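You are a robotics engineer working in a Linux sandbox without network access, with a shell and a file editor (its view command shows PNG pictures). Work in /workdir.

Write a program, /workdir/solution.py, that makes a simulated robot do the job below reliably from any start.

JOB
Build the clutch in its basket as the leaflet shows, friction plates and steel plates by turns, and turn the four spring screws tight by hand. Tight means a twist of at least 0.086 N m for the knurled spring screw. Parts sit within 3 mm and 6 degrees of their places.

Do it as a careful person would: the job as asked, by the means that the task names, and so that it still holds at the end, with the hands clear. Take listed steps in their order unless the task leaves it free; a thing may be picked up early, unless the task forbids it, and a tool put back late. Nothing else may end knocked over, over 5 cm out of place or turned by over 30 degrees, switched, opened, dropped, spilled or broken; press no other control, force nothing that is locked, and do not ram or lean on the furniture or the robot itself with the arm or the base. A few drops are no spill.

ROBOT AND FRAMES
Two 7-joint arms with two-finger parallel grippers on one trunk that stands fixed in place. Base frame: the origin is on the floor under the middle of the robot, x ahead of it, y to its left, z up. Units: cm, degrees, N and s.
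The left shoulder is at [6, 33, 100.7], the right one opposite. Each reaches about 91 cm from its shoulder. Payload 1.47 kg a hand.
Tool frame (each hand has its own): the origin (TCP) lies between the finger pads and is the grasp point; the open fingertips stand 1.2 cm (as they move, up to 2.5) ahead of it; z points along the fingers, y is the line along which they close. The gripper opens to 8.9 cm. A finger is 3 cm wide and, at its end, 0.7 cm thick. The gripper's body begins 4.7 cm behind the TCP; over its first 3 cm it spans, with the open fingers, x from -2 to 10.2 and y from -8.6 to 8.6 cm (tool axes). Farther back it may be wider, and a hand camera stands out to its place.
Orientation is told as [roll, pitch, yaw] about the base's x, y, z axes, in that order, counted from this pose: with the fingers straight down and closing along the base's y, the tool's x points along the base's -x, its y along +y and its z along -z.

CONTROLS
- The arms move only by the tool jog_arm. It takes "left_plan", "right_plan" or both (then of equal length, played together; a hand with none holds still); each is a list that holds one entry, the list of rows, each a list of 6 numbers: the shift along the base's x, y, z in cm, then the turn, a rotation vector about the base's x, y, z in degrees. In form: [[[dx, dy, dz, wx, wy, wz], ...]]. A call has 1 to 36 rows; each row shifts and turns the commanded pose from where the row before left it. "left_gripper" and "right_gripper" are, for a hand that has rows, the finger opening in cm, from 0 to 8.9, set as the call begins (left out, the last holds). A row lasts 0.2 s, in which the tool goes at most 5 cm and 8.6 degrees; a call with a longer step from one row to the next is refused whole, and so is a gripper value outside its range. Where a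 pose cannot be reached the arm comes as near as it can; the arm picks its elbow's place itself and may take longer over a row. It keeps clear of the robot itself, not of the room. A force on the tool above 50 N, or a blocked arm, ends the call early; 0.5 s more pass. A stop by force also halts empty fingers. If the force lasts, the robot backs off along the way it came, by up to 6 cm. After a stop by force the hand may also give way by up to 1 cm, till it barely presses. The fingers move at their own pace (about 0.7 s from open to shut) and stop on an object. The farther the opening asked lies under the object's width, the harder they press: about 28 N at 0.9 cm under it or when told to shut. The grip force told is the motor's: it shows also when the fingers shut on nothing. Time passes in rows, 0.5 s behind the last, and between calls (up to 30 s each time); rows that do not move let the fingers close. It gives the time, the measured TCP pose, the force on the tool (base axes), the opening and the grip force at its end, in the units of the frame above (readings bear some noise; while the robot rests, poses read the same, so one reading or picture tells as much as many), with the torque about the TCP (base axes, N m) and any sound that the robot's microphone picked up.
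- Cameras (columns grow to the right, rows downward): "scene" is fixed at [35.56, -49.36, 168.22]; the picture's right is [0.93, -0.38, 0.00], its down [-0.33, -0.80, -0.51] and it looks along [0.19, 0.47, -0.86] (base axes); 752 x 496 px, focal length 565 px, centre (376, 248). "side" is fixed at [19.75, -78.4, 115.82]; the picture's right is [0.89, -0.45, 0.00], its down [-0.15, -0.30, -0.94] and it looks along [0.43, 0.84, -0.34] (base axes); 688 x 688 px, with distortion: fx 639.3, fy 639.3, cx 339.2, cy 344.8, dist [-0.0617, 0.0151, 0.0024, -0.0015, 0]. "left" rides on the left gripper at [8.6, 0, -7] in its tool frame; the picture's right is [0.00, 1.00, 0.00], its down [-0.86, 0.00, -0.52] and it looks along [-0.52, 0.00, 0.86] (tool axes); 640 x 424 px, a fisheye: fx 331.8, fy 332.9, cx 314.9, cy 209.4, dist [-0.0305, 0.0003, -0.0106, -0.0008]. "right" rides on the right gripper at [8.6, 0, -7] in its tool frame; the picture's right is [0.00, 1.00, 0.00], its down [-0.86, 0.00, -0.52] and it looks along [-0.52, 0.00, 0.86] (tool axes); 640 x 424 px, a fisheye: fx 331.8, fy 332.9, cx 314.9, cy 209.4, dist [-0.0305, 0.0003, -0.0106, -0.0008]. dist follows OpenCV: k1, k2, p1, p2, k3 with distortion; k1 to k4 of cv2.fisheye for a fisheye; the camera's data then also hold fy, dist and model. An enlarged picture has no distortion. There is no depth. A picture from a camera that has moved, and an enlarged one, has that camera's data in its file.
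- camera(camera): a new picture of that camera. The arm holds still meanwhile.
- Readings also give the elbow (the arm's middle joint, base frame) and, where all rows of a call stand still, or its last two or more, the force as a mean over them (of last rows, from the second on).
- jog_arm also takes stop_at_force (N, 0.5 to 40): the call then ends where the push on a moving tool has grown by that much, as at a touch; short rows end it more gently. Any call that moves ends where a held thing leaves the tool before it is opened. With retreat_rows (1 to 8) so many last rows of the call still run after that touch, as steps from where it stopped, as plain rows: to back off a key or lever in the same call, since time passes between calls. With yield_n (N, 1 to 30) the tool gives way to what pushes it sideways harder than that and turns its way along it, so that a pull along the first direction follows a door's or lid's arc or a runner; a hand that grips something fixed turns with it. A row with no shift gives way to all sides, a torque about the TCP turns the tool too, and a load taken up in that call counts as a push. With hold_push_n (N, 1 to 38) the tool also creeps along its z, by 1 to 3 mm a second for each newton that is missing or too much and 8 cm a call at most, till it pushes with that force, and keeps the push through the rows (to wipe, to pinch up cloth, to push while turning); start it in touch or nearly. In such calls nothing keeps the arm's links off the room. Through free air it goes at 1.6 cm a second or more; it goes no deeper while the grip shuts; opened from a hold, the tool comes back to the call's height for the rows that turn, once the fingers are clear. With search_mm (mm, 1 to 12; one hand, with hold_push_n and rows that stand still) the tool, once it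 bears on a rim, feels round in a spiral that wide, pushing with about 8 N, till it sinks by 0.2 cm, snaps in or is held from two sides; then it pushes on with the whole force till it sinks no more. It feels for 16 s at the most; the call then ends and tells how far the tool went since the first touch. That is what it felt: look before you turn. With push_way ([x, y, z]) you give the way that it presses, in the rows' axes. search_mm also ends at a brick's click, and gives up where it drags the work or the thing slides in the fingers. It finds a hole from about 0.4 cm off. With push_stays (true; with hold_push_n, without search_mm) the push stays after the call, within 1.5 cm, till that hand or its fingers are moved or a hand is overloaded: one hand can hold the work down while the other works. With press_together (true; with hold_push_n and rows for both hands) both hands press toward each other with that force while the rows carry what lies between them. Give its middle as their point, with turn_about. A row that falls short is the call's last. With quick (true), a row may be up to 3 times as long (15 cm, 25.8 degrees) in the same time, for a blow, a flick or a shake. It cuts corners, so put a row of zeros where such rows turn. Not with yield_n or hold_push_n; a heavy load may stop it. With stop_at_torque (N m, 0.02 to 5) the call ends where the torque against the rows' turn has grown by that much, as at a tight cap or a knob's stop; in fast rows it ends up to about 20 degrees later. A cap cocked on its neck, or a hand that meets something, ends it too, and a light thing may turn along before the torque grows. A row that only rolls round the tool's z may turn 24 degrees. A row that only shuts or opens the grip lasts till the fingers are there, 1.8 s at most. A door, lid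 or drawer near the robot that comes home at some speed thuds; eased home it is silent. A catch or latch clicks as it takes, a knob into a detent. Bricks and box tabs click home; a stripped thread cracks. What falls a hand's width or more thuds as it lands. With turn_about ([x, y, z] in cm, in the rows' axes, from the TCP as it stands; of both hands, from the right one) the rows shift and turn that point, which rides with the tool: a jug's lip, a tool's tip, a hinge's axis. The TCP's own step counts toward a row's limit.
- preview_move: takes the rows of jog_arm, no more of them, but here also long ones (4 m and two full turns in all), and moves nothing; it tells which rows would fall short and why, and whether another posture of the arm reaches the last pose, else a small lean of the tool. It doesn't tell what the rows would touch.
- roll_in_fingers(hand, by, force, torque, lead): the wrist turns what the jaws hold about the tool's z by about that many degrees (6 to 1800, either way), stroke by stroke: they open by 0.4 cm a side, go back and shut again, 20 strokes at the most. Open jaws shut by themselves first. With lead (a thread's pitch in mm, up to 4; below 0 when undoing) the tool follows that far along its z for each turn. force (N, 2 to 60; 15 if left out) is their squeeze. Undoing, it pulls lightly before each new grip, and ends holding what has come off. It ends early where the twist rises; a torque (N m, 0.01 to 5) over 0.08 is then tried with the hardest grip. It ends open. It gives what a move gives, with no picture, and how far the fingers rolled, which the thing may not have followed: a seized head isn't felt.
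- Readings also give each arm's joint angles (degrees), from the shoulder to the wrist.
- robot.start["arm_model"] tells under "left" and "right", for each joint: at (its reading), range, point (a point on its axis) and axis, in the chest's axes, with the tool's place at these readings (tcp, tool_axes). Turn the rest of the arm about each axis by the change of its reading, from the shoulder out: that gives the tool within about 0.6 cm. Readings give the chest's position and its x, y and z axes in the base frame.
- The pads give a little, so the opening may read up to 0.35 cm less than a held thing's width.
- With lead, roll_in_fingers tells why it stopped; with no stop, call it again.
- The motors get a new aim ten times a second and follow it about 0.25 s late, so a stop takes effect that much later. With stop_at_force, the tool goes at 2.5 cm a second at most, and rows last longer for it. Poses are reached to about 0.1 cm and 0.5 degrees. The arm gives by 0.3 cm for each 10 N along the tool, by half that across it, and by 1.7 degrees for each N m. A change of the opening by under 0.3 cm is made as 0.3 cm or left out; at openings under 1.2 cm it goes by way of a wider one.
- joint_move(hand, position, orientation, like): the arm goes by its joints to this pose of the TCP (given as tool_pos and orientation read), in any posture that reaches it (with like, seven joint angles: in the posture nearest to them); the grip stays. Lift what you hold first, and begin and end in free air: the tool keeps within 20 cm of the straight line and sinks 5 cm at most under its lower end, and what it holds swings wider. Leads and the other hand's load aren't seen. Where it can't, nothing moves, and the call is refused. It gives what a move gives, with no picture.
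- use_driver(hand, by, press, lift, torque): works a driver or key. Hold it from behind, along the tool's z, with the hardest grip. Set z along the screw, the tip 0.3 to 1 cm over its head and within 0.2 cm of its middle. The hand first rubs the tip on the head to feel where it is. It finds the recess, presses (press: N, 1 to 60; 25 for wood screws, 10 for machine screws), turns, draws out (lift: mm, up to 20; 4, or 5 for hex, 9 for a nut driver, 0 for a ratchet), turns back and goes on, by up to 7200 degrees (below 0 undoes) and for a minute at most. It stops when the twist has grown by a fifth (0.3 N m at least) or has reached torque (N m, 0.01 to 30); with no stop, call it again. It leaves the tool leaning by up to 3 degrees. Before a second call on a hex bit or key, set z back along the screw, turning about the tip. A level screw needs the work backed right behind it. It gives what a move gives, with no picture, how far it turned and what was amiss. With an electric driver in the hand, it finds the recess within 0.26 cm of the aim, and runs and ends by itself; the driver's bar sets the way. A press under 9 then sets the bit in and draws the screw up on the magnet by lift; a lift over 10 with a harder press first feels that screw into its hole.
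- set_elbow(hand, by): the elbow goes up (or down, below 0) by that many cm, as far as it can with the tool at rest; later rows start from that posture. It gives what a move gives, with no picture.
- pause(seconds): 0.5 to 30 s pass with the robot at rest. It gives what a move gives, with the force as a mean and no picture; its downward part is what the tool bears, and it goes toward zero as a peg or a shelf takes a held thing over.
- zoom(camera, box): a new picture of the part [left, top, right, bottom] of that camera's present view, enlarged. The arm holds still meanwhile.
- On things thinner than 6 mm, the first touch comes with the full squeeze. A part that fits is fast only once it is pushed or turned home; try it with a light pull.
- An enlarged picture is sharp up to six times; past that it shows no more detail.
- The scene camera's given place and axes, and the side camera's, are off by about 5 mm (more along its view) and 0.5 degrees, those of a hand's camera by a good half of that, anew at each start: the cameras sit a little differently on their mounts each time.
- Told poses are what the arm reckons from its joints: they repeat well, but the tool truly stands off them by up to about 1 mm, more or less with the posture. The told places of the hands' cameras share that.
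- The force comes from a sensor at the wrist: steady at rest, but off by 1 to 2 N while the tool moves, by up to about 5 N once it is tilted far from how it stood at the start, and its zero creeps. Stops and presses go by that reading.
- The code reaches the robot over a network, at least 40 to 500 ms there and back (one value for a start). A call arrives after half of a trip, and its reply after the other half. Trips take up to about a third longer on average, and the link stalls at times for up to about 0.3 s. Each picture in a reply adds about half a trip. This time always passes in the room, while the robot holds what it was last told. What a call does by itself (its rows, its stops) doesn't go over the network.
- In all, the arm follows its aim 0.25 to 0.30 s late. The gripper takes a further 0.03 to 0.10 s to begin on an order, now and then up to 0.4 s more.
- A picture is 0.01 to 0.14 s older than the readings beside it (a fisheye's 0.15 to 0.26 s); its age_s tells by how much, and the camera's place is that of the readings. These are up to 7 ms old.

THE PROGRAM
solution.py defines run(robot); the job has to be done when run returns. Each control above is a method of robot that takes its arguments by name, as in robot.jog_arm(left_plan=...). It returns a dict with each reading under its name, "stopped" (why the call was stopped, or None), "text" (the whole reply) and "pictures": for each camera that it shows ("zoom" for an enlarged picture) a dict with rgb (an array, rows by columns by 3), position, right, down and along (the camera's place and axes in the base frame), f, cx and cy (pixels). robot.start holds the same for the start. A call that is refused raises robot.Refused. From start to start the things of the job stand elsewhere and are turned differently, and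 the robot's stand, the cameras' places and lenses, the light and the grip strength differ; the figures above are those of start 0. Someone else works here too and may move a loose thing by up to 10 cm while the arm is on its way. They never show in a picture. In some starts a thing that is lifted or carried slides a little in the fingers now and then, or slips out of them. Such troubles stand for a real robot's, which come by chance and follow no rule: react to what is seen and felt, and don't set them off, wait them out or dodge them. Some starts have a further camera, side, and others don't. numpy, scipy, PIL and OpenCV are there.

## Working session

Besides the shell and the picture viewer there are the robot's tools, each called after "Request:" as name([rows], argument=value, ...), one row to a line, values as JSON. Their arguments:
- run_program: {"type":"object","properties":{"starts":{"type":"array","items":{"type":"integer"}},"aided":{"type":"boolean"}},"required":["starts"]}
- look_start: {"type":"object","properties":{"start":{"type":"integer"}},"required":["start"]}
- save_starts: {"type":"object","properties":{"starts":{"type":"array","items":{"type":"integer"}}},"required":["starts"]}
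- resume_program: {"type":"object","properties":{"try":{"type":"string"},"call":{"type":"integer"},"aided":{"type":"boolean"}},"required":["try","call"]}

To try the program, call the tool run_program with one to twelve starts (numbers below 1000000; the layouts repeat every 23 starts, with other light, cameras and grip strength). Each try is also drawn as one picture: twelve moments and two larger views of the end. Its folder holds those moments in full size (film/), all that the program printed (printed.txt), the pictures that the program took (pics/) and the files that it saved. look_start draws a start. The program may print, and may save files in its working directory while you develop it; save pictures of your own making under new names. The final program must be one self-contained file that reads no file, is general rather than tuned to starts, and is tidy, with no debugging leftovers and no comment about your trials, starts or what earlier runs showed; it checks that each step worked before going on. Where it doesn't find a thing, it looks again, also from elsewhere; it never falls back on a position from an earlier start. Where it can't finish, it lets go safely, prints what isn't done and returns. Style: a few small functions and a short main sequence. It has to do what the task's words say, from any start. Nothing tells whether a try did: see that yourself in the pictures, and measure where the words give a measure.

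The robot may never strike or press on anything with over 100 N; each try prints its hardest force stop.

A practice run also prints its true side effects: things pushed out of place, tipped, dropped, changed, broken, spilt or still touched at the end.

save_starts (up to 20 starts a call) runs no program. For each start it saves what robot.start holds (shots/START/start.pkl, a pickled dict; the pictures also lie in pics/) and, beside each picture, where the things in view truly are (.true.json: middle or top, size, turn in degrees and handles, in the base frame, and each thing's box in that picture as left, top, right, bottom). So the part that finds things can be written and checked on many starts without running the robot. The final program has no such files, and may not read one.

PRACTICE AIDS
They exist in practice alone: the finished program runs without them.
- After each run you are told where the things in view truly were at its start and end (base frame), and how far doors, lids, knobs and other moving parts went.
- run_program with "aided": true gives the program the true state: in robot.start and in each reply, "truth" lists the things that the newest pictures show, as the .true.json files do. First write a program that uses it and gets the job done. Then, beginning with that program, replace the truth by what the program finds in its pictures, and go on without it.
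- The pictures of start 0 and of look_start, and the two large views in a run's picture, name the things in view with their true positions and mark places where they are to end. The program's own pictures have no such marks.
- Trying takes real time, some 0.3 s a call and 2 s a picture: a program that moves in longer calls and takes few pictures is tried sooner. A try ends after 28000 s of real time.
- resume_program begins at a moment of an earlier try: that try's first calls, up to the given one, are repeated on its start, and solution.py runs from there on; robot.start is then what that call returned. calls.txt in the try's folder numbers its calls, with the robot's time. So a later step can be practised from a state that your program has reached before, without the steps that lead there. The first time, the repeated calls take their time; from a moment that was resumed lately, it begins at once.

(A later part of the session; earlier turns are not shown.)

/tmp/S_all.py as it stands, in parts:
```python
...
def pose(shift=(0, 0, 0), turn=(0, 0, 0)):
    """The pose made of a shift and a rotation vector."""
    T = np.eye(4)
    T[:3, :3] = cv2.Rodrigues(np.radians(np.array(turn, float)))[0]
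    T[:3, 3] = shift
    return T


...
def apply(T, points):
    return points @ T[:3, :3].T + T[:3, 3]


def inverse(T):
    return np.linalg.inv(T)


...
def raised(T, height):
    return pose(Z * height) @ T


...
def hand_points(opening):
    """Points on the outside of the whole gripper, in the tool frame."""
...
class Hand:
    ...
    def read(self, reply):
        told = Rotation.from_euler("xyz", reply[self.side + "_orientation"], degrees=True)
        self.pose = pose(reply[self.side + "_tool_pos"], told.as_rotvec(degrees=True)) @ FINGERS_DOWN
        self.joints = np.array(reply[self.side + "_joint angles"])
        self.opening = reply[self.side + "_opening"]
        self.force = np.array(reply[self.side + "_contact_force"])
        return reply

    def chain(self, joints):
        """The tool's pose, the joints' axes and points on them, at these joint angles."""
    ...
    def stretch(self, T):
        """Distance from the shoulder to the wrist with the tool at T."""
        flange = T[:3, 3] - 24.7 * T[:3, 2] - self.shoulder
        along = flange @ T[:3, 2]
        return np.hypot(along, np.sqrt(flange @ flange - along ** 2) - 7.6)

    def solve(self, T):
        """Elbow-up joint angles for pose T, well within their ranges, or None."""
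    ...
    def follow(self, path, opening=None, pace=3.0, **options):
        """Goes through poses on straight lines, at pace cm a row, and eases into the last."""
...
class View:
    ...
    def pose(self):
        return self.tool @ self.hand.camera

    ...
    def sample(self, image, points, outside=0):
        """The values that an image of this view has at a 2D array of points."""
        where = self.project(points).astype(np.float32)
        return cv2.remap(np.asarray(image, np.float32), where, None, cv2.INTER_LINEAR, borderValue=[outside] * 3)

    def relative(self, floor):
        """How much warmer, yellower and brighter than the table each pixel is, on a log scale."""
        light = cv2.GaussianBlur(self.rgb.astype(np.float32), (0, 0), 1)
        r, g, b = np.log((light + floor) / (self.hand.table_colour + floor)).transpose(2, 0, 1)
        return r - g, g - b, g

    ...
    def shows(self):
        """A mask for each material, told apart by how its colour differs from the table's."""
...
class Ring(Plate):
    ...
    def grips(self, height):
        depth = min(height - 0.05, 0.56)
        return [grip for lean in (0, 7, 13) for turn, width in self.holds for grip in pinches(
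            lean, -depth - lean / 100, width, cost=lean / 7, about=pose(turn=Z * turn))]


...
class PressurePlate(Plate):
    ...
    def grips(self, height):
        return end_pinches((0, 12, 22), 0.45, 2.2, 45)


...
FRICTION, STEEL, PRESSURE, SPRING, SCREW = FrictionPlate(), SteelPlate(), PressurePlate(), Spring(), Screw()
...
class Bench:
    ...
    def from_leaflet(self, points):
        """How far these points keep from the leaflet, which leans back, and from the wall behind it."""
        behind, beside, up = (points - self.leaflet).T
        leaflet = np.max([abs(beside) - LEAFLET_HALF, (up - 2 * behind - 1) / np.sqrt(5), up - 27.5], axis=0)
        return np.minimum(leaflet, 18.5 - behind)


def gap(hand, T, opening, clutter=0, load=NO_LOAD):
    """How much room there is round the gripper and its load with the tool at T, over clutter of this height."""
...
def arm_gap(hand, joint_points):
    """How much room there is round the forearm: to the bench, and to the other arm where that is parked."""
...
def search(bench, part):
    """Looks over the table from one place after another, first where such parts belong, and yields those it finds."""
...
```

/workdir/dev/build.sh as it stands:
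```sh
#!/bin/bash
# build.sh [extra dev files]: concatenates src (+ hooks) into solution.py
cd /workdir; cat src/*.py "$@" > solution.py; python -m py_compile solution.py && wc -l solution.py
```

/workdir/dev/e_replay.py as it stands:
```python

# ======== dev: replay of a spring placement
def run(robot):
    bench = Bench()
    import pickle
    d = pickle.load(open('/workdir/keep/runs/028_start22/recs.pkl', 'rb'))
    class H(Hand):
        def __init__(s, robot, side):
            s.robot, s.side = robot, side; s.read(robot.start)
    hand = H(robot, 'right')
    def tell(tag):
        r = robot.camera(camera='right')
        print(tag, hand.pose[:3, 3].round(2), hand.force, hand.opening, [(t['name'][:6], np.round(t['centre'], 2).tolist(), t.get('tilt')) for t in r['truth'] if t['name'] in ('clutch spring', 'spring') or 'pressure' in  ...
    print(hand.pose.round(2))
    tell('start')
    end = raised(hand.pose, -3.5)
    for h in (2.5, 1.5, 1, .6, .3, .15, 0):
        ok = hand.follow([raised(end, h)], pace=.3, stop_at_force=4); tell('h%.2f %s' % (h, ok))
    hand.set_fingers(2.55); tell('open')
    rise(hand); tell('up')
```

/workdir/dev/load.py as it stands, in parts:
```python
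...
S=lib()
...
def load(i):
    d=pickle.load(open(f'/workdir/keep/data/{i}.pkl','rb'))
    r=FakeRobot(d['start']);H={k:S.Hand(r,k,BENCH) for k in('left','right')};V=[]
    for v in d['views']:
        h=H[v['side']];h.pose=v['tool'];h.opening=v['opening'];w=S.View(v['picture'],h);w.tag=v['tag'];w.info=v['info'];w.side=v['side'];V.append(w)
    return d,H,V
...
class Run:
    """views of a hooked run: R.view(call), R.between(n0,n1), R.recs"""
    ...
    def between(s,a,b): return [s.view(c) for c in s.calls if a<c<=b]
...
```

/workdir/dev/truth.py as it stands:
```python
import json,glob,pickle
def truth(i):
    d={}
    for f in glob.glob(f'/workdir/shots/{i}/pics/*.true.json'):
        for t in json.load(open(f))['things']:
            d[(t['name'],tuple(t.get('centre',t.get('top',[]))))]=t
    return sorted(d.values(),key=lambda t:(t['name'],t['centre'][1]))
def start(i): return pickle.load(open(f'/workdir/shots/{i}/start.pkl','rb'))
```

Request:
resume_program(try="028_start22", call=288, aided=true)

```text
start 22: the program ran to its end; ended at 635 s after 19 calls; force stops 0; side effects: none; picture: runs/029_start22/film.png
truly, at the start (base frame, cm): brown friction plate middle [48.9, 31.9, 75.5], turned -87.0 degrees; plain steel plate middle [46.7, -7.2, 75.5], turned -76.0 degrees; brown friction plate middle [48.2, 47.3, 75.5], turned -69.0 degrees; plain steel plate middle [47.5, -22.2, 75.5], turned -54.0 degrees; brown friction plate middle [65.0, 33.3, 75.5], turned -54.0 degrees; red pressure plate middle [65.4, 57.4, 75.9], turned 14.0 degrees; clutch spring middle [60.9, -1.1, 75.1], turned -123.0 degrees; clutch spring middle [64.1, -11.6, 75.1], turned -19.0 degrees; clutch spring middle [61.1, -6.9, 75.1], turned -61.0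 degrees; clutch spring middle [61.7, -20.0, 75.1], turned 56.0 degrees; knurled spring screw middle [70.2, -0.6, 75.0], turned -3.0 degrees; knurled spring screw middle [83.4, -12.0, 75.0], turned -10.0 degrees; knurled spring screw middle [76.0, -13.5, 75.0], turned -29.0 degrees; knurled spring screw middle [76.0, -22.6, 75.0], turned -26.0 degrees; wooden plate rest middle [48.6, 39.6, 74.7], turned -87.0 degrees; wooden plate rest middle [47.1, -14.7, 74.7], turned -87.0 degrees
truly, at the end (base frame, cm): brown friction plate middle [59.0, 14.0, 78.6], turned -90.0 degrees; plain steel plate middle [59.0, 14.0, 78.4], turned -60.0 degrees; brown friction plate middle [59.0, 14.0, 78.2], turned -90.0 degrees; plain steel plate middle [59.0, 14.0, 78.0], turned -60.0 degrees; brown friction plate middle [59.0, 14.0, 77.7], turned -45.0 degrees; red pressure plate middle [58.9, 14.0, 79.8], turned -90.0 degrees; clutch spring middle [60.9, 16.0, 80.7], turned -118.0 degrees; clutch spring middle [57.2, 12.1, 80.7], turned 6.0 degrees; clutch spring middle [61.0, 12.1, 80.7], turned -44.0 degrees; clutch spring middle [57.1, 15.9, 80.7], turned 87.0 degrees; knurled spring screw middle [70.2, -0.6, 75.0], turned -3.0 degrees; knurled spring screw middle [83.4, -12.0, 75.0], turned -10.0 degrees; knurled spring screw middle [76.0, -13.5, 75.0], turned -29.0 degrees; knurled spring screw middle [76.0, -22.6, 75.0], turned -26.0 degrees; leaflet middle [84.6, 12.2, 87.3], turned -90.0 degrees; wooden plate rest middle [48.6, 39.6, 74.7], turned -87.0 degrees
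[[ 0.75  0.64  0.16 57.26]
 [ 0.63 -0.77  0.13 12.23]
 [ 0.2  -0.   -0.98 87.11]
 [ 0.    0.    0.    1.  ]]
start [57.26 12.23 87.11] [-0.1  0.5 -0.2] 1.75 [('red pr', [58.9, 14.0, 79.8], 0), ('clutch', [60.9, 16.0, 80.7], 0), ('clutch', [57.1, 12.1, 84.1], 0), ('clutch', [60.9, 12.1, 80.7], 0), ('clutch', [57.1, 15.9, 80.7], 0)]
h2.50 True [57.24 12.21 86.11] [-0.3  0.4 -0.1] 1.75 [('red pr', [58.9, 14.0, 79.8], 0), ('clutch', [60.9, 16.0, 80.7], 0), ('clutch', [57.1, 12.1, 83.0], 0), ('clutch', [60.9, 12.1, 80.7], 0), ('clutch', [57.1, 15.9, 80.7], 0)]
h1.50 True [57.24 12.26 85.15] [-0.3  0.3 -0.3] 1.75 [('red pr', [58.9, 14.0, 79.8], 0), ('clutch', [60.9, 16.0, 80.7], 0), ('clutch', [57.1, 12.1, 82.1], 0), ('clutch', [60.9, 12.1, 80.7], 0), ('clutch', [57.1, 15.9, 80.7], 0)]
h1.00 True [57.33 12.21 84.6 ] [-0.4  0.4 -0.1] 1.75 [('red pr', [58.9, 14.0, 79.8], 0), ('clutch', [60.9, 16.0, 80.7], 0), ('clutch', [57.2, 12.1, 81.5], 0), ('clutch', [60.9, 12.1, 80.7], 0), ('clutch', [57.1, 15.9, 80.7], 0)]
h0.60 True [57.24 12.24 84.15] [0.  0.2 0. ] 1.75 [('red pr', [58.9, 14.0, 79.8], 0), ('clutch', [60.9, 16.0, 80.7], 0), ('clutch', [57.1, 12.1, 81.1], 0), ('clutch', [60.9, 12.1, 80.7], 0), ('clutch', [57.1, 15.9, 80.7], 0)]
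h0.30 True [57.21 12.2  83.91] [-0.2  0.4  0.1] 1.75 [('red pr', [58.9, 14.0, 79.8], 0), ('clutch', [60.9, 16.0, 80.7], 0), ('clutch', [57.1, 12.1, 80.9], 0), ('clutch', [60.9, 12.1, 80.7], 0), ('clutch', [57.1, 15.9, 80.7], 0)]
h0.15 True [57.23 12.25 83.8 ] [ 0.   0.5 -0.1] 1.75 [('red pr', [58.9, 14.0, 79.8], 0), ('clutch', [60.9, 16.0, 80.7], 0), ('clutch', [57.1, 12.1, 80.8], 0), ('clutch', [60.9, 12.1, 80.7], 0), ('clutch', [57.1, 15.9, 80.7], 0)]
h0.00 True [57.34 12.21 83.75] [-0.7  0.   2.7] 1.75 [('red pr', [58.9, 14.0, 79.8], 0), ('clutch', [60.9, 16.0, 80.7], 0), ('clutch', [57.2, 12.1, 80.7], 0), ('clutch', [60.9, 12.1, 80.7], 0), ('clutch', [57.1, 15.9, 80.7], 0)]
open [57.32 12.2  83.59] [-0.3  0.3 -0.1] 2.58 [('red pr', [58.9, 14.0, 79.8], 0), ('clutch', [60.9, 16.0, 80.7], 0), ('clutch', [57.2, 12.1, 80.7], 0), ('clutch', [61.0, 12.1, 80.7], 0), ('clutch', [57.1, 15.9, 80.7], 0)]
up [57.3  12.18 88.09] [ 0.   0.2 -0.3] 2.58 [('red pr', [58.9, 14.0, 79.8], 0), ('clutch', [60.9, 16.0, 80.7], 0), ('clutch', [57.2, 12.1, 80.7], 0), ('clutch', [61.0, 12.1, 80.7], 0), ('clutch', [57.1, 15.9, 80.7], 0)]
```

```bash
cd /workdir; python - <<'E'
s=open('dev/e_replay.py').read()
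s=s.replace("    for h in (2.5, 1.5, 1, .6, .3, .15, 0):\n        ok = hand.follow([raised(end, h)], pace=.3, stop_at_force=4); tell('h%.2f %s' % (h, ok))\n","")
open('dev/e_replay.py','w').write(s)
E
dev/build.sh dev/e_replay.py; grep -h -B0 -A1 "refit\|reach_for" runs/028_*/log.txt | head -0; python - <<'E'
import glob,re,numpy as np,collections
st=collections.defaultdict(list)
for f in glob.glob('/workdir/runs/028_*/log.txt'):
    part=None;k=0
    for l in open(f):
        m=re.search(r'inspect . (\w+ ?\w*) q',l)
        if m and 'NONE' not in l: part=m[1]
        if 'reach_for' in l: k=0
        m=re.search(r'lower off ([\d.]+) F \[([^\]]*)\]',l)
        if m:
            st[(part,k)].append(float(m[2].split()[2]));k+=1
for k,v in sorted(st.items()): print(k,len(v),np.percentile(v,[0,25,50,75,100]).round(1))
E
```

```text
1198 solution.py
('friction plate', 0) 30 [-0.9 -0.2  0.   0.2  0.7]
('friction plate', 1) 30 [-0.8 -0.1  0.6  1.2  3.4]
('pressure plate', 0) 12 [-0.7 -0.2  0.   0.2  0.8]
('pressure plate', 1) 10 [-1.6 -1.  -0.6 -0.2  0.6]
('screw', 0) 58 [-1.9 -0.2  0.   1.   3.8]
('screw', 1) 54 [-4.2 -0.4  0.3  1.4  4.7]
('screw', 2) 36 [-0.7 -0.3  0.   0.2  0.9]
('spring', 0) 41 [-0.5 -0.3  0.   0.4  1. ]
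('spring', 1) 40 [-0.5 -0.   0.6  1.8  3. ]
('steel plate', 0) 21 [-0.8  0.   0.5  0.6  3.4]
('steel plate', 1) 21 [-1.2 -0.3 -0.1  0.5  1.7]
```

Request:
resume_program(try="028_start22", call=289, aided=true)

```text
start 22: the program ran to its end; ended at 625 s after 5 calls; force stops 0; side effects: none; picture: runs/030_start22/film.png
truly, at the start (base frame, cm): brown friction plate middle [48.9, 31.9, 75.5], turned -87.0 degrees; plain steel plate middle [46.7, -7.2, 75.5], turned -76.0 degrees; brown friction plate middle [48.2, 47.3, 75.5], turned -69.0 degrees; plain steel plate middle [47.5, -22.2, 75.5], turned -54.0 degrees; brown friction plate middle [65.0, 33.3, 75.5], turned -54.0 degrees; red pressure plate middle [65.4, 57.4, 75.9], turned 14.0 degrees; clutch spring middle [60.9, -1.1, 75.1], turned -123.0 degrees; clutch spring middle [64.1, -11.6, 75.1], turned -19.0 degrees; clutch spring middle [61.1, -6.9, 75.1], turned -61.0 degrees; clutch spring middle [61.7, -20.0, 75.1], turned 56.0 degrees; knurled spring screw middle [70.2, -0.6, 75.0], turned -3.0 degrees; knurled spring screw middle [83.4, -12.0, 75.0], turned -10.0 degrees; knurled spring screw middle [76.0, -13.5, 75.0], turned -29.0 degrees; knurled spring screw middle [76.0, -22.6, 75.0], turned -26.0 degrees; wooden plate rest middle [48.6, 39.6, 74.7], turned -87.0 degrees; wooden plate rest middle [47.1, -14.7, 74.7], turned -87.0 degrees
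truly, at the end (base frame, cm): brown friction plate middle [59.0, 14.1, 78.6], turned -90.0 degrees; brown friction plate middle [59.1, 14.0, 78.2], turned -90.0 degrees; brown friction plate middle [59.1, 14.0, 77.7], turned -45.0 degrees; red pressure plate middle [59.0, 14.1, 79.8], turned -90.0 degrees; clutch spring middle [61.4, 15.9, 81.9], turned -108.0 degrees; clutch spring middle [57.1, 12.1, 80.7], turned 6.0 degrees; clutch spring middle [73.7, 7.0, 74.9], turned -150.0 degrees; clutch spring middle [57.2, 16.0, 80.7], turned 44.0 degrees; knurled spring screw middle [70.2, -0.6, 75.0], turned -3.0 degrees; knurled spring screw middle [83.4, -12.0, 75.0], turned -10.0 degrees; knurled spring screw middle [76.0, -13.5, 75.0], turned -29.0 degrees; knurled spring screw middle [76.0, -22.6, 75.0], turned -26.0 degrees; leaflet middle [84.6, 12.2, 87.3], turned -90.0 degrees; wooden plate rest middle [48.6, 39.6, 74.7], turned -87.0 degrees; drilled screw block middle [69.5, -13.0, 75.1], turned -90.0 degrees; wooden plate rest middle [47.1, -14.7, 74.7], turned -87.0 degrees
[[ 7.500e-01  6.400e-01  1.600e-01  5.720e+01]
 [ 6.200e-01 -7.700e-01  1.300e-01  1.218e+01]
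 [ 2.100e-01  1.000e-02 -9.800e-01  8.374e+01]
 [ 0.000e+00  0.000e+00  0.000e+00  1.000e+00]]
start [57.2  12.18 83.74] [-0.2  0.2 -0.5] 1.75 [('red pr', [59.0, 14.1, 79.8], 0), ('clutch', [61.4, 15.9, 81.9], 29), ('clutch', [57.1, 12.1, 81.2], 0), ('clutch', [73.4, 6.4, 74.9], 90), ('clutch', [57.2, 16.0, 80.7], 0)]
open [57.23 12.21 83.76] [ 0.   0.3 -0.2] 2.58 [('red pr', [59.0, 14.1, 79.8], 0), ('clutch', [61.4, 15.9, 81.9], 29), ('clutch', [57.1, 12.1, 80.7], 0), ('clutch', [73.7, 7.0, 74.9], 90), ('clutch', [57.2, 16.0, 80.7], 0)]
up [57.22 12.22 88.27] [-0.5  0.5 -0.2] 2.58 [('red pr', [59.0, 14.1, 79.8], 0), ('clutch', [61.4, 15.9, 81.9], 29), ('clutch', [57.1, 12.1, 80.7], 0), ('clutch', [73.7, 7.0, 74.9], 90), ('clutch', [57.2, 16.0, 80.7], 0)]
```

```bash
cd /workdir
cat > /tmp/a.py <<'E'
from load import *
R=Run('028_start22');h=R.H['right'];print(R.bench.leaflet,h.basket[:3,3])
rec=[r for r in R.recs if r[0]=='inspect' and r[3]=='screw' and r[5] is not None and r[5][0,3]>82][0]
T=rec[5];print(T,rec[1:3])
v=R.between(rec[1],rec[2]);part=S.SCREW
rows=[]
for grip in part.grips(1):
  for U in T@part.symmetries:
    tool=U@grip.pose;op=grip.width+1
    if tool[2,2]>-.55: continue
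    pts=S.apply(S.inverse(h.basket)@tool,S.hand_points(round(op,1)))
    j=h.solve(S.raised(tool,.1))
    rows.append((grip.cost,grip.width,h.stretch(tool),h.stretch(S.raised(tool,4.5)),pts[:,2].min(),h.bench.from_leaflet(pts).min(),S.gap(h,tool,op),np.nan if j is None else S.arm_gap(h,h.chain(j)[2]),*tool[:3,2],*tool[:3,0]))
r=np.array(rows);print(len(r));r=r[r[:,2]<65];print(len(r));r=r[r[:,4]>-.3];print(len(r));print(r[np.argsort(-r[:,6])][:25])
ims=[cv2.resize((255*(w.rgb/255)**.7).astype('uint8'),(560,400)) for w in v]
Image.fromarray(np.hstack(ims)).save('/tmp/v/a.png')
E
dev/py /tmp/a.py
```

```text
[16.4 -1.5  0. ] [59.02 13.99 73.96]
[[  0.13  -0.18   0.97  83.64]
 [  0.04  -0.98  -0.18 -11.99]
 [  0.99   0.06  -0.13  74.92]
 [  0.     0.     0.     1.  ]] (501, 506)
3720
582
136
[[ 5.    0.56 64.19 63.79 -0.2   1.54 -0.3    nan  0.18  0.7  -0.69  0.96 -0.28 -0.03]
 [ 5.    0.56 64.19 63.79 -0.2   1.54 -0.3    nan  0.18  0.7  -0.69 -0.96  0.28  0.03]
 [ 6.33  1.9  61.71 61.42 -0.15  0.03 -0.36  9.73  0.43  0.32 -0.84  0.87 -0.38  0.31]
 [ 6.33  1.9  61.71 61.42 -0.15  0.03 -0.36   nan  0.43  0.32 -0.84 -0.87  0.38 -0.31]
 [ 7.33  2.1  62.84 62.62 -0.28  1.48 -0.38  8.95  0.38  0.3  -0.87 -0.69  0.72 -0.05]
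 [ 7.33  2.1  62.84 62.62 -0.28  1.48 -0.38  8.94  0.38  0.3  -0.87  0.69 -0.72  0.05]
 [ 7.33  2.1  61.5  61.06 -0.29  1.09 -0.39  8.94  0.43  0.5  -0.75 -0.88  0.04 -0.48]
 [ 7.33  2.1  61.5  61.06 -0.29  1.09 -0.39  8.94  0.43  0.5  -0.75  0.88 -0.04  0.48]
 [ 7.8   2.1  60.37 60.01 -0.3   0.16 -0.4   8.62  0.54  0.12 -0.84  0.58 -0.77  0.26]
 [ 7.8   2.1  60.37 60.01 -0.3   0.16 -0.4   8.61  0.54  0.12 -0.84 -0.58  0.77 -0.26]
 [ 7.8   2.1  58.7  58.05 -0.03 -0.06 -0.46  8.17  0.6   0.38 -0.7   0.77 -0.03  0.64]
 [ 7.8   2.1  58.7  58.05 -0.03 -0.06 -0.46  8.16  0.6   0.38 -0.7  -0.77  0.03 -0.64]
 [ 7.33  2.1  64.24 64.16  0.    0.03 -0.57   nan  0.35  0.16 -0.93  0.71 -0.69  0.15]
 [ 7.33  2.1  64.24 64.16  0.    0.03 -0.57   nan  0.35  0.16 -0.93 -0.71  0.69 -0.15]
 [ 6.9   2.1  58.94 58.27 -0.24 -0.18 -0.57  7.89  0.6   0.38 -0.7  -0.77  0.03 -0.64]
 [ 6.9   2.1  58.94 58.27 -0.24 -0.18 -0.57  7.89  0.6   0.38 -0.7   0.77 -0.03  0.64]
 [ 7.33  2.1  62.51 62.24  0.05 -0.21 -0.6   8.99  0.4   0.37 -0.84  0.89  0.06  0.45]
 [ 7.33  2.1  62.51 62.24  0.05 -0.21 -0.6    nan  0.4   0.37 -0.84 -0.89 -0.06 -0.45]
 [ 6.43  2.1  64.37 64.26 -0.27 -0.01 -0.61   nan  0.35  0.16 -0.93 -0.71  0.69 -0.15]
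 [ 6.43  2.1  64.37 64.26 -0.27 -0.01 -0.61   nan  0.35  0.16 -0.93  0.71 -0.69  0.15]
 [ 6.43  2.1  62.67 62.38 -0.2  -0.32 -0.72  8.77  0.4   0.37 -0.84  0.89  0.06  0.45]
 [ 6.43  2.1  62.67 62.38 -0.2  -0.32 -0.72   nan  0.4   0.37 -0.84 -0.89 -0.06 -0.45]
 [ 6.8   1.9  58.42 57.81 -0.21 -0.58 -0.98   nan  0.63  0.22 -0.74 -0.74  0.44 -0.5 ]
 [ 6.8   1.9  58.42 57.81 -0.21 -0.58 -0.98  6.14  0.63  0.22 -0.74  0.74 -0.44  0.5 ]
 [ 6.83  2.1  63.72 63.62 -0.15 -0.65 -1.06  9.26  0.35  0.16 -0.93 -0.71  0.69 -0.15]]
```

View /tmp/v/a.png

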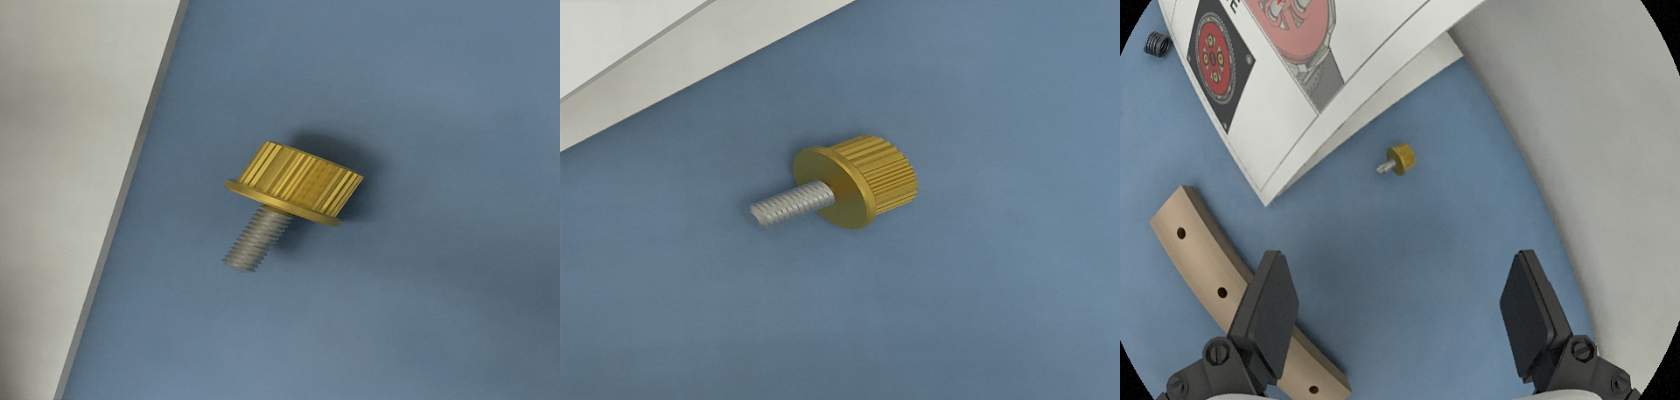

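```bash
cd /workdir; awk -F'[][ ]' '$2>=370' runs/028_start20/log.txt | cut -c1-300; cat > /tmp/a.py <<'E'
from load import *
R=Run('028_start20');h=R.H['right'];print(h.shoulder,h.arm['range'],h.arm['axis'],h.arm['point'],h.arm['at'])
for c in R.calls:
    if c>372:
        v=R.d['views'][c];T=v['tool'];hh=R.H[v['side']];print(c,v['side'],T[:3,3],T[:3,2],T[:3,0],hh.stretch(T).round(1),hh.solve(T))
E
dev/py /tmp/a.py
```

```text
[370 1036s] inspect r screw q0.71 s1.00 [40.96 15.91 81.61] tilt 1 err [0.06 0.01 0.01] true tilt 0 1.5s
[372 1044s] candidates screw [[65.0, -13.0], [60.0, -14.0], [54.0, -24.0]]
[379 1057s] inspect r screw q0.75 s0.92 [ 66.1  -11.95  74.88] tilt 98 err [ 0.    0.05 -0.12] true tilt 98 1.2s
[379 1057s] plan r total 4.3 grip 1.0 crowd 0.0 w1.68 lean 90 goal [-1.91  1.91  8.5 ] 0.3s
[383 1070s]   reach_for q0.84 s1.00 [ 66.1  -11.95  75.06] tilt 98 err [0.   0.05 0.06] true tilt 98 out [0. 0. 0.]
[384 1075s]   lower off 0.05 F [0.  0.5 0.5] j [ 163.  -47. -140.   98.  -40.   39.  147.]
[386 1079s]   long route 0.6s 42
[391 1098s]    jog_arm ["stopped in row 13 (right hand): the force on the tool changed by as much as was asked; the commanded pose now lies on the row's line, as far along as the tool got"]
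[391 1098s]   lower off 0.29 F [ 3.2 -0.2 -1. ] j [ 157.  -77. -115.  110.   36.   44. -131.]
[400 1114s] inspect r screw q0.77 s1.00 [37.13 15.91 82.16] tilt 0 err [ 0.03  0.01 -0.04] true tilt 0 1.4s
[401 1117s]    jog_arm ['right hand out of reach, approached as far as the arm can: row 2 (row 2: joint 1 at its end (1 is at the shoulder); short by 0.5 cm and 2.0 degrees)']
[403 1119s]    jog_arm ['right hand out of reach, approached as far as the arm can: row 1 (row 1: joint 1 at its end (1 is at the shoulder); short by 0.9 cm and 7.0 degrees)']
[403 1119s] swing TROUBLE the arm fell short
[  6.   -32.99 100.7 ] [[-175.  175.]
 [-116.  118.]
 [-175.  175.]
 [  -3.  181.]
 [-175.  175.]
 [ -95.  178.]
 [-175.  175.]] [[ 0.    0.    1.  ]
 [-0.85  0.53  0.  ]
 [-0.22 -0.36  0.9 ]
 [-0.63  0.76  0.15]
 [ 0.76  0.64 -0.08]
 [-0.65  0.76 -0.  ]
 [ 0.   -0.   -1.  ]] [[  6.   -33.     0.  ]
 [  6.   -33.     0.  ]
 [ -0.56 -43.62  26.51]
 [  3.35 -40.8   28.6 ]
 [ 30.64 -19.28  33.62]
 [ 30.64 -19.28  33.62]
 [ 36.45 -14.37  23.92]] [  58.29  -25.21  -20.59  118.23   -8.66   85.58 -139.76]
375 right [ 60.6  -17.72  83.81] [ 0.43  0.48 -0.77] [0.85 0.07 0.52] 37.5 [ 13.78  18.24   0.   124.29  82.76  21.25 -73.88]
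378 right [ 59.76 -15.62  84.29] [ 0.5   0.28 -0.81] [0.35 0.8  0.49] 36.3 [  24.1    17.88    0.    126.15   77.98    3.15 -113.83]
379 right [ 59.76 -15.62  84.29] [ 0.5   0.28 -0.81] [0.35 0.8  0.49] 36.3 [  24.1    17.88    0.    126.15   77.98    3.15 -113.83]
383 right [ 65.23 -14.19  81.31] [ 0.13  0.11 -0.99] [-0.27 -0.95 -0.14] 51.0 [ 16.72  33.47   0.    99.58   5.93  38.25 118.82]
396 right [37.93 10.09 91.83] [-0.07  0.52 -0.85] [0.62 0.69 0.37] 39.2 [ 47.33   5.45   0.   126.19  44.84  35.36 -39.6 ]
399 right [31.6  14.18 91.79] [ 0.5   0.16 -0.85] [0.36 0.85 0.38] 39.1 [ 67.46   5.45   0.   126.32 -44.89  34.87  39.83]
400 right [31.6  14.18 91.79] [ 0.5   0.16 -0.85] [0.36 0.85 0.38] 39.1 [ 67.46   5.45   0.   126.32 -44.89  34.87  39.83]
```

```bash
cd /workdir; cat > /tmp/a.py <<'E'
from load import *
for n in (10,11,12,14,15,17,18,20,21,22):
    R=Run(f'028_start{n}')
    recs=[r for r in R.recs if r[0]=='inspect' and r[3]=='spring' and r[5] is not None]
    out=[]
    for rec in (recs[0],recs[-1]):
        v=R.between(rec[1],rec[2])[0];T=rec[5]
        w,y,g=v.relative(4);im=np.dstack([w+y,g])
        P=S.apply(T,S.SPRING.face)[None];out.append(np.percentile(v.sample(im,P)[0],[25,50,75],axis=0).T.ravel())
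    v=R.between(recs[-1][1],recs[-1][2])[-1];w,y,g=v.relative(4);im=np.dstack([w+y,g])
    P=S.apply(v.hand.basket,np.array([[a*7.9,b*k,.8] for a in(1,-1) for b in (1,-1) for k in (4,5,6)]+[[b*k,a*7.9,.8] for a in(1,-1) for b in (1,-1) for k in (4,5,6)]))[None]
    out.append(np.percentile(v.sample(im,P)[0],[25,50,75],axis=0).T.ravel())
    print(n,*out)
E
dev/py /tmp/a.py; python - <<'E'
import json,glob,numpy as np
B=json.load(open('/workdir/dev/baskets.json'))
import sys;sys.path.insert(0,'/workdir/dev')
from truth import truth
for i in range(23):
    t=truth(i);L=[x for x in t if x['name']=='leaflet'];
    print(i,'leaf',L[0]['centre'][:2] if L else None,'scr',[(round(x['centre'][0]),round(x['centre'][1])) for x in t if 'knurled' in x['name']],'spr',[(round(x['centre'][0]),round(x['centre'][1])) for x in t if x['name']=='clutch spring'][:2])
E
```

```text
10 [ 0.32  0.4   0.42 -1.11 -0.7  -0.38] [ 0.41  0.42  0.54 -1.19 -0.76 -0.41] [ 0.46  0.47  0.5  -0.95 -0.73 -0.65]
11 [ 0.32  0.39  0.4  -0.94 -0.59 -0.18] [ 0.42  0.47  0.59 -0.84 -0.52 -0.32] [ 0.47  0.48  0.52 -0.76 -0.64 -0.59]
12 [ 0.29  0.39  0.4  -0.92 -0.57 -0.19] [ 0.48  0.55  0.67 -0.96 -0.86 -0.55] [ 0.47  0.48  0.51 -0.76 -0.6  -0.55]
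14 [ 0.3   0.39  0.41 -1.   -0.65 -0.35] [ 0.41  0.42  0.57 -0.98 -0.62 -0.31] [ 0.46  0.48  0.51 -0.83 -0.6  -0.54]
15 [ 0.21  0.4   0.41 -1.08 -0.65 -0.21] [ 0.47  0.53  0.64 -1.06 -0.91 -0.55] [ 0.46  0.47  0.51 -0.69 -0.57 -0.49]
17 [ 0.23  0.39  0.4  -0.98 -0.32 -0.22] [ 0.4   0.41  0.57 -0.96 -0.43 -0.26] [ 0.46  0.47  0.49 -0.97 -0.74 -0.68]
18 [ 0.3   0.38  0.39 -0.99 -0.46 -0.22] [ 0.42  0.48  0.58 -1.05 -0.91 -0.64] [ 0.46  0.47  0.51 -0.87 -0.74 -0.64]
20 [ 0.18  0.38  0.39 -1.02 -0.72 -0.14] [ 0.41  0.51  0.59 -0.99 -0.73 -0.41] [ 0.46  0.47  0.49 -0.66 -0.64 -0.41]
21 [ 0.28  0.4   0.41 -1.04 -0.82 -0.17] [ 0.49  0.58  0.87 -1.16 -0.89 -0.58] [ 0.48  0.5   0.53 -0.85 -0.66 -0.54]
22 [ 0.25  0.37  0.39 -0.99 -0.65 -0.48] [ 0.48  0.54  0.76 -1.11 -0.88 -0.63] [ 0.46  0.47  0.5  -0.75 -0.58 -0.55]
0 leaf None scr [(83, -25), (85, -20), (74, -19), (64, -9)] spr [(64, -34), (66, -28)]
1 leaf None scr [(75, -19), (80, -13), (67, -6), (59, 1)] spr [(62, -20), (61, -15)]
2 leaf None scr [(66, -37), (85, -31), (68, -28), (74, -21)] spr [(68, -33), (81, -31)]
3 leaf None scr [(67, -32), (85, -26), (74, -21), (74, -16)] spr [(66, -43), (69, -25)]
4 leaf None scr [(68, -29), (74, -20), (78, -17), (73, -6)] spr [(69, -17), (67, -13)]
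5 leaf None scr [(70, -25), (76, -23), (79, -17), (70, -11)] spr [(59, -26), (63, -19)]
6 leaf None scr [(87, -36), (74, -30), (74, -21), (71, -16)] spr [(66, -40), (70, -23)]
7 leaf None scr [(56, -29), (71, -21), (58, -18), (50, -10)] spr [(44, -21), (44, -14)]
8 leaf None scr [(73, -39), (76, -28), (83, -26), (66, -14)] spr [(79, -42), (67, -32)]
9 leaf None scr [(71, -31), (74, -25), (74, -21), (76, -7)] spr [(67, -26), (65, -18)]
10 leaf None scr [(79, -36), (75, -30), (86, -21), (75, -21)] spr [(68, -30), (68, -24)]
11 leaf None scr [(77, -26), (70, -20), (78, -18), (70, -4)] spr [(63, -37), (63, -24)]
12 leaf None scr [(81, -26), (79, -16), (78, -11), (63, 0)] spr [(74, -23), (64, -12)]
13 leaf None scr [(82, -21), (84, -12), (70, -12), (65, -2)] spr [(76, -26), (68, -20)]
14 leaf None scr [(74, -36), (83, -24), (74, -21), (75, -9)] spr [(67, -31), (69, -24)]
15 leaf [78.9, 9.0] scr [(64, -20), (81, -18), (64, -16), (66, -2)] spr [(74, -29), (60, -17)]
16 leaf None scr [(76, -29), (88, -28), (76, -24), (74, -7)] spr [(71, -27), (67, -23)]
17 leaf None scr [(72, -35), (76, -28), (66, -23), (66, -19)] spr [(60, -39), (54, -26)]
18 leaf None scr [(64, -24), (76, -22), (80, -14), (66, 1)] spr [(75, -29), (75, -16)]
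19 leaf None scr [(63, -34), (84, -24), (79, -18), (72, -1)] spr [(73, -38), (59, -28)]
20 leaf [63.9, 14.0] scr [(55, -23), (60, -13), (66, -12), (46, -9)] spr [(39, -26), (40, -7)]
21 leaf None scr [(65, -24), (77, -15), (70, -11), (70, -1)] spr [(64, -29), (63, -17)]
22 leaf None scr [(76, -23), (76, -14), (83, -12), (70, -1)] spr [(62, -20), (64, -12)]
```

```bash
cd /workdir; grep -H "left the tool\|not in the hand\|did not come up" runs/02[2-8]*/log.txt keep/runs/02[02]*/log.txt 2>/dev/null | grep -v "place TROUBLE" | sed 's/.*runs\///; s/\/log.txt//; s/the commanded pose.*//' | sort -u | cut -c1-130
```

```text
020_start0:[374 1003s]    jog_arm ['stopped in row 8 (right hand): the held thing left the tool; 
022_start19:[500 1560s]    jog_arm ['heard: thud', 'stopped in row 15 (right hand): the held thing left the tool; 
022_start20:[584 1643s]    jog_arm ['stopped in row 9 (right hand): the held thing left the tool; 
022_start2:[237 556s]    jog_arm ['heard: thud', 'stopped in row 7 (right hand): the held thing left the tool; 
022_start2:[258 613s]    jog_arm ['stopped in row 10 (right hand): the held thing left the tool; 
022_start2:[258 613s] pick TROUBLE the spring did not come up
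025_start7:[107 279s] refit TROUBLE the friction plate is not in the hand as it should be
025_start7:[125 322s] refit TROUBLE the friction plate is not in the hand as it should be
025_start7:[143 365s] refit TROUBLE the friction plate is not in the hand as it should be
025_start7:[183 462s] refit TROUBLE the steel plate is not in the hand as it should be
025_start7:[199 498s] refit TROUBLE the steel plate is not in the hand as it should be
025_start7:[215 534s] refit TROUBLE the steel plate is not in the hand as it should be
025_start7:[230 568s] refit TROUBLE the steel plate is not in the hand as it should be
025_start7:[245 603s] refit TROUBLE the steel plate is not in the hand as it should be
025_start7:[71 195s] refit TROUBLE the friction plate is not in the hand as it should be
025_start7:[89 238s] refit TROUBLE the friction plate is not in the hand as it should be
027_start10:[128 282s] pick TROUBLE the steel plate is not in the hand as it should be
027_start10:[128 282s] refit TROUBLE the steel plate is not in the hand as it should be
027_start10:[149 326s] pick TROUBLE the steel plate is not in the hand as it should be
027_start10:[149 326s] refit TROUBLE the steel plate is not in the hand as it should be
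027_start9:[384 1151s]    jog_arm ['stopped in row 13 (right hand): the held thing left the tool; 
028_start12:[464 1529s]    jog_arm ['stopped in row 8 (right hand): the held thing left the tool; 
028_start12:[464 1529s] pick TROUBLE the screw did not come up
028_start14:[191 492s]    jog_arm ['stopped in row 8 (left hand): the held thing left the tool; 
028_start14:[391 1153s]    jog_arm ['stopped in row 5 (right hand): the held thing left the tool; 
028_start14:[391 1153s] pick TROUBLE the screw did not come up
028_start20:[197 498s]    jog_arm ['stopped in row 9 (left hand): the held thing left the tool; 
028_start20:[197 498s] pick TROUBLE the pressure plate did not come up
028_start21:[78 177s] refit TROUBLE the steel plate is not in the hand as it should be
028_start22:[380 981s]    jog_arm ['stopped in row 14 (right hand): the held thing left the tool; 
```

```bash
cd /workdir; cat > /tmp/a.py <<'E'
from load import *
from scipy import ndimage
def blued(v):
    w,y,g=v.relative(4);hue=w+y
    span=int(3.2*v.picture['f']/max(v.pose[2,3]-v.hand.basket[2,3],12))
    grey=ndimage.binary_opening(abs(hue-.49)<.05,np.ones((max(span//10,2),)*2))
    return v.shows['dark']&~grey
rows=[]
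for n in (12,17,21,22):
    R=Run(f'028_start{n}')
    recs=[r for r in R.recs if r[0]=='inspect' and r[3]=='spring' and r[5] is not None]
    V=R.between(recs[-1][1],recs[-1][2]);ov=R.between(recs[-1][2],recs[-1][2]+4)[0]
    ims=[]
    for v in (V[0],V[-1],ov):
        im=(255*(v.rgb/255)**.7).astype('uint8');im[v.shows['dark']]=(0,160,0);im[blued(v)]=(255,0,255);ims.append(cv2.resize(im,(480,320),interpolation=cv2.INTER_NEAREST))
    rows.append(np.hstack(ims))
Image.fromarray(np.vstack(rows)).save('/tmp/v/a.png')
E
dev/py /tmp/a.py
```

```text
(no output)
```

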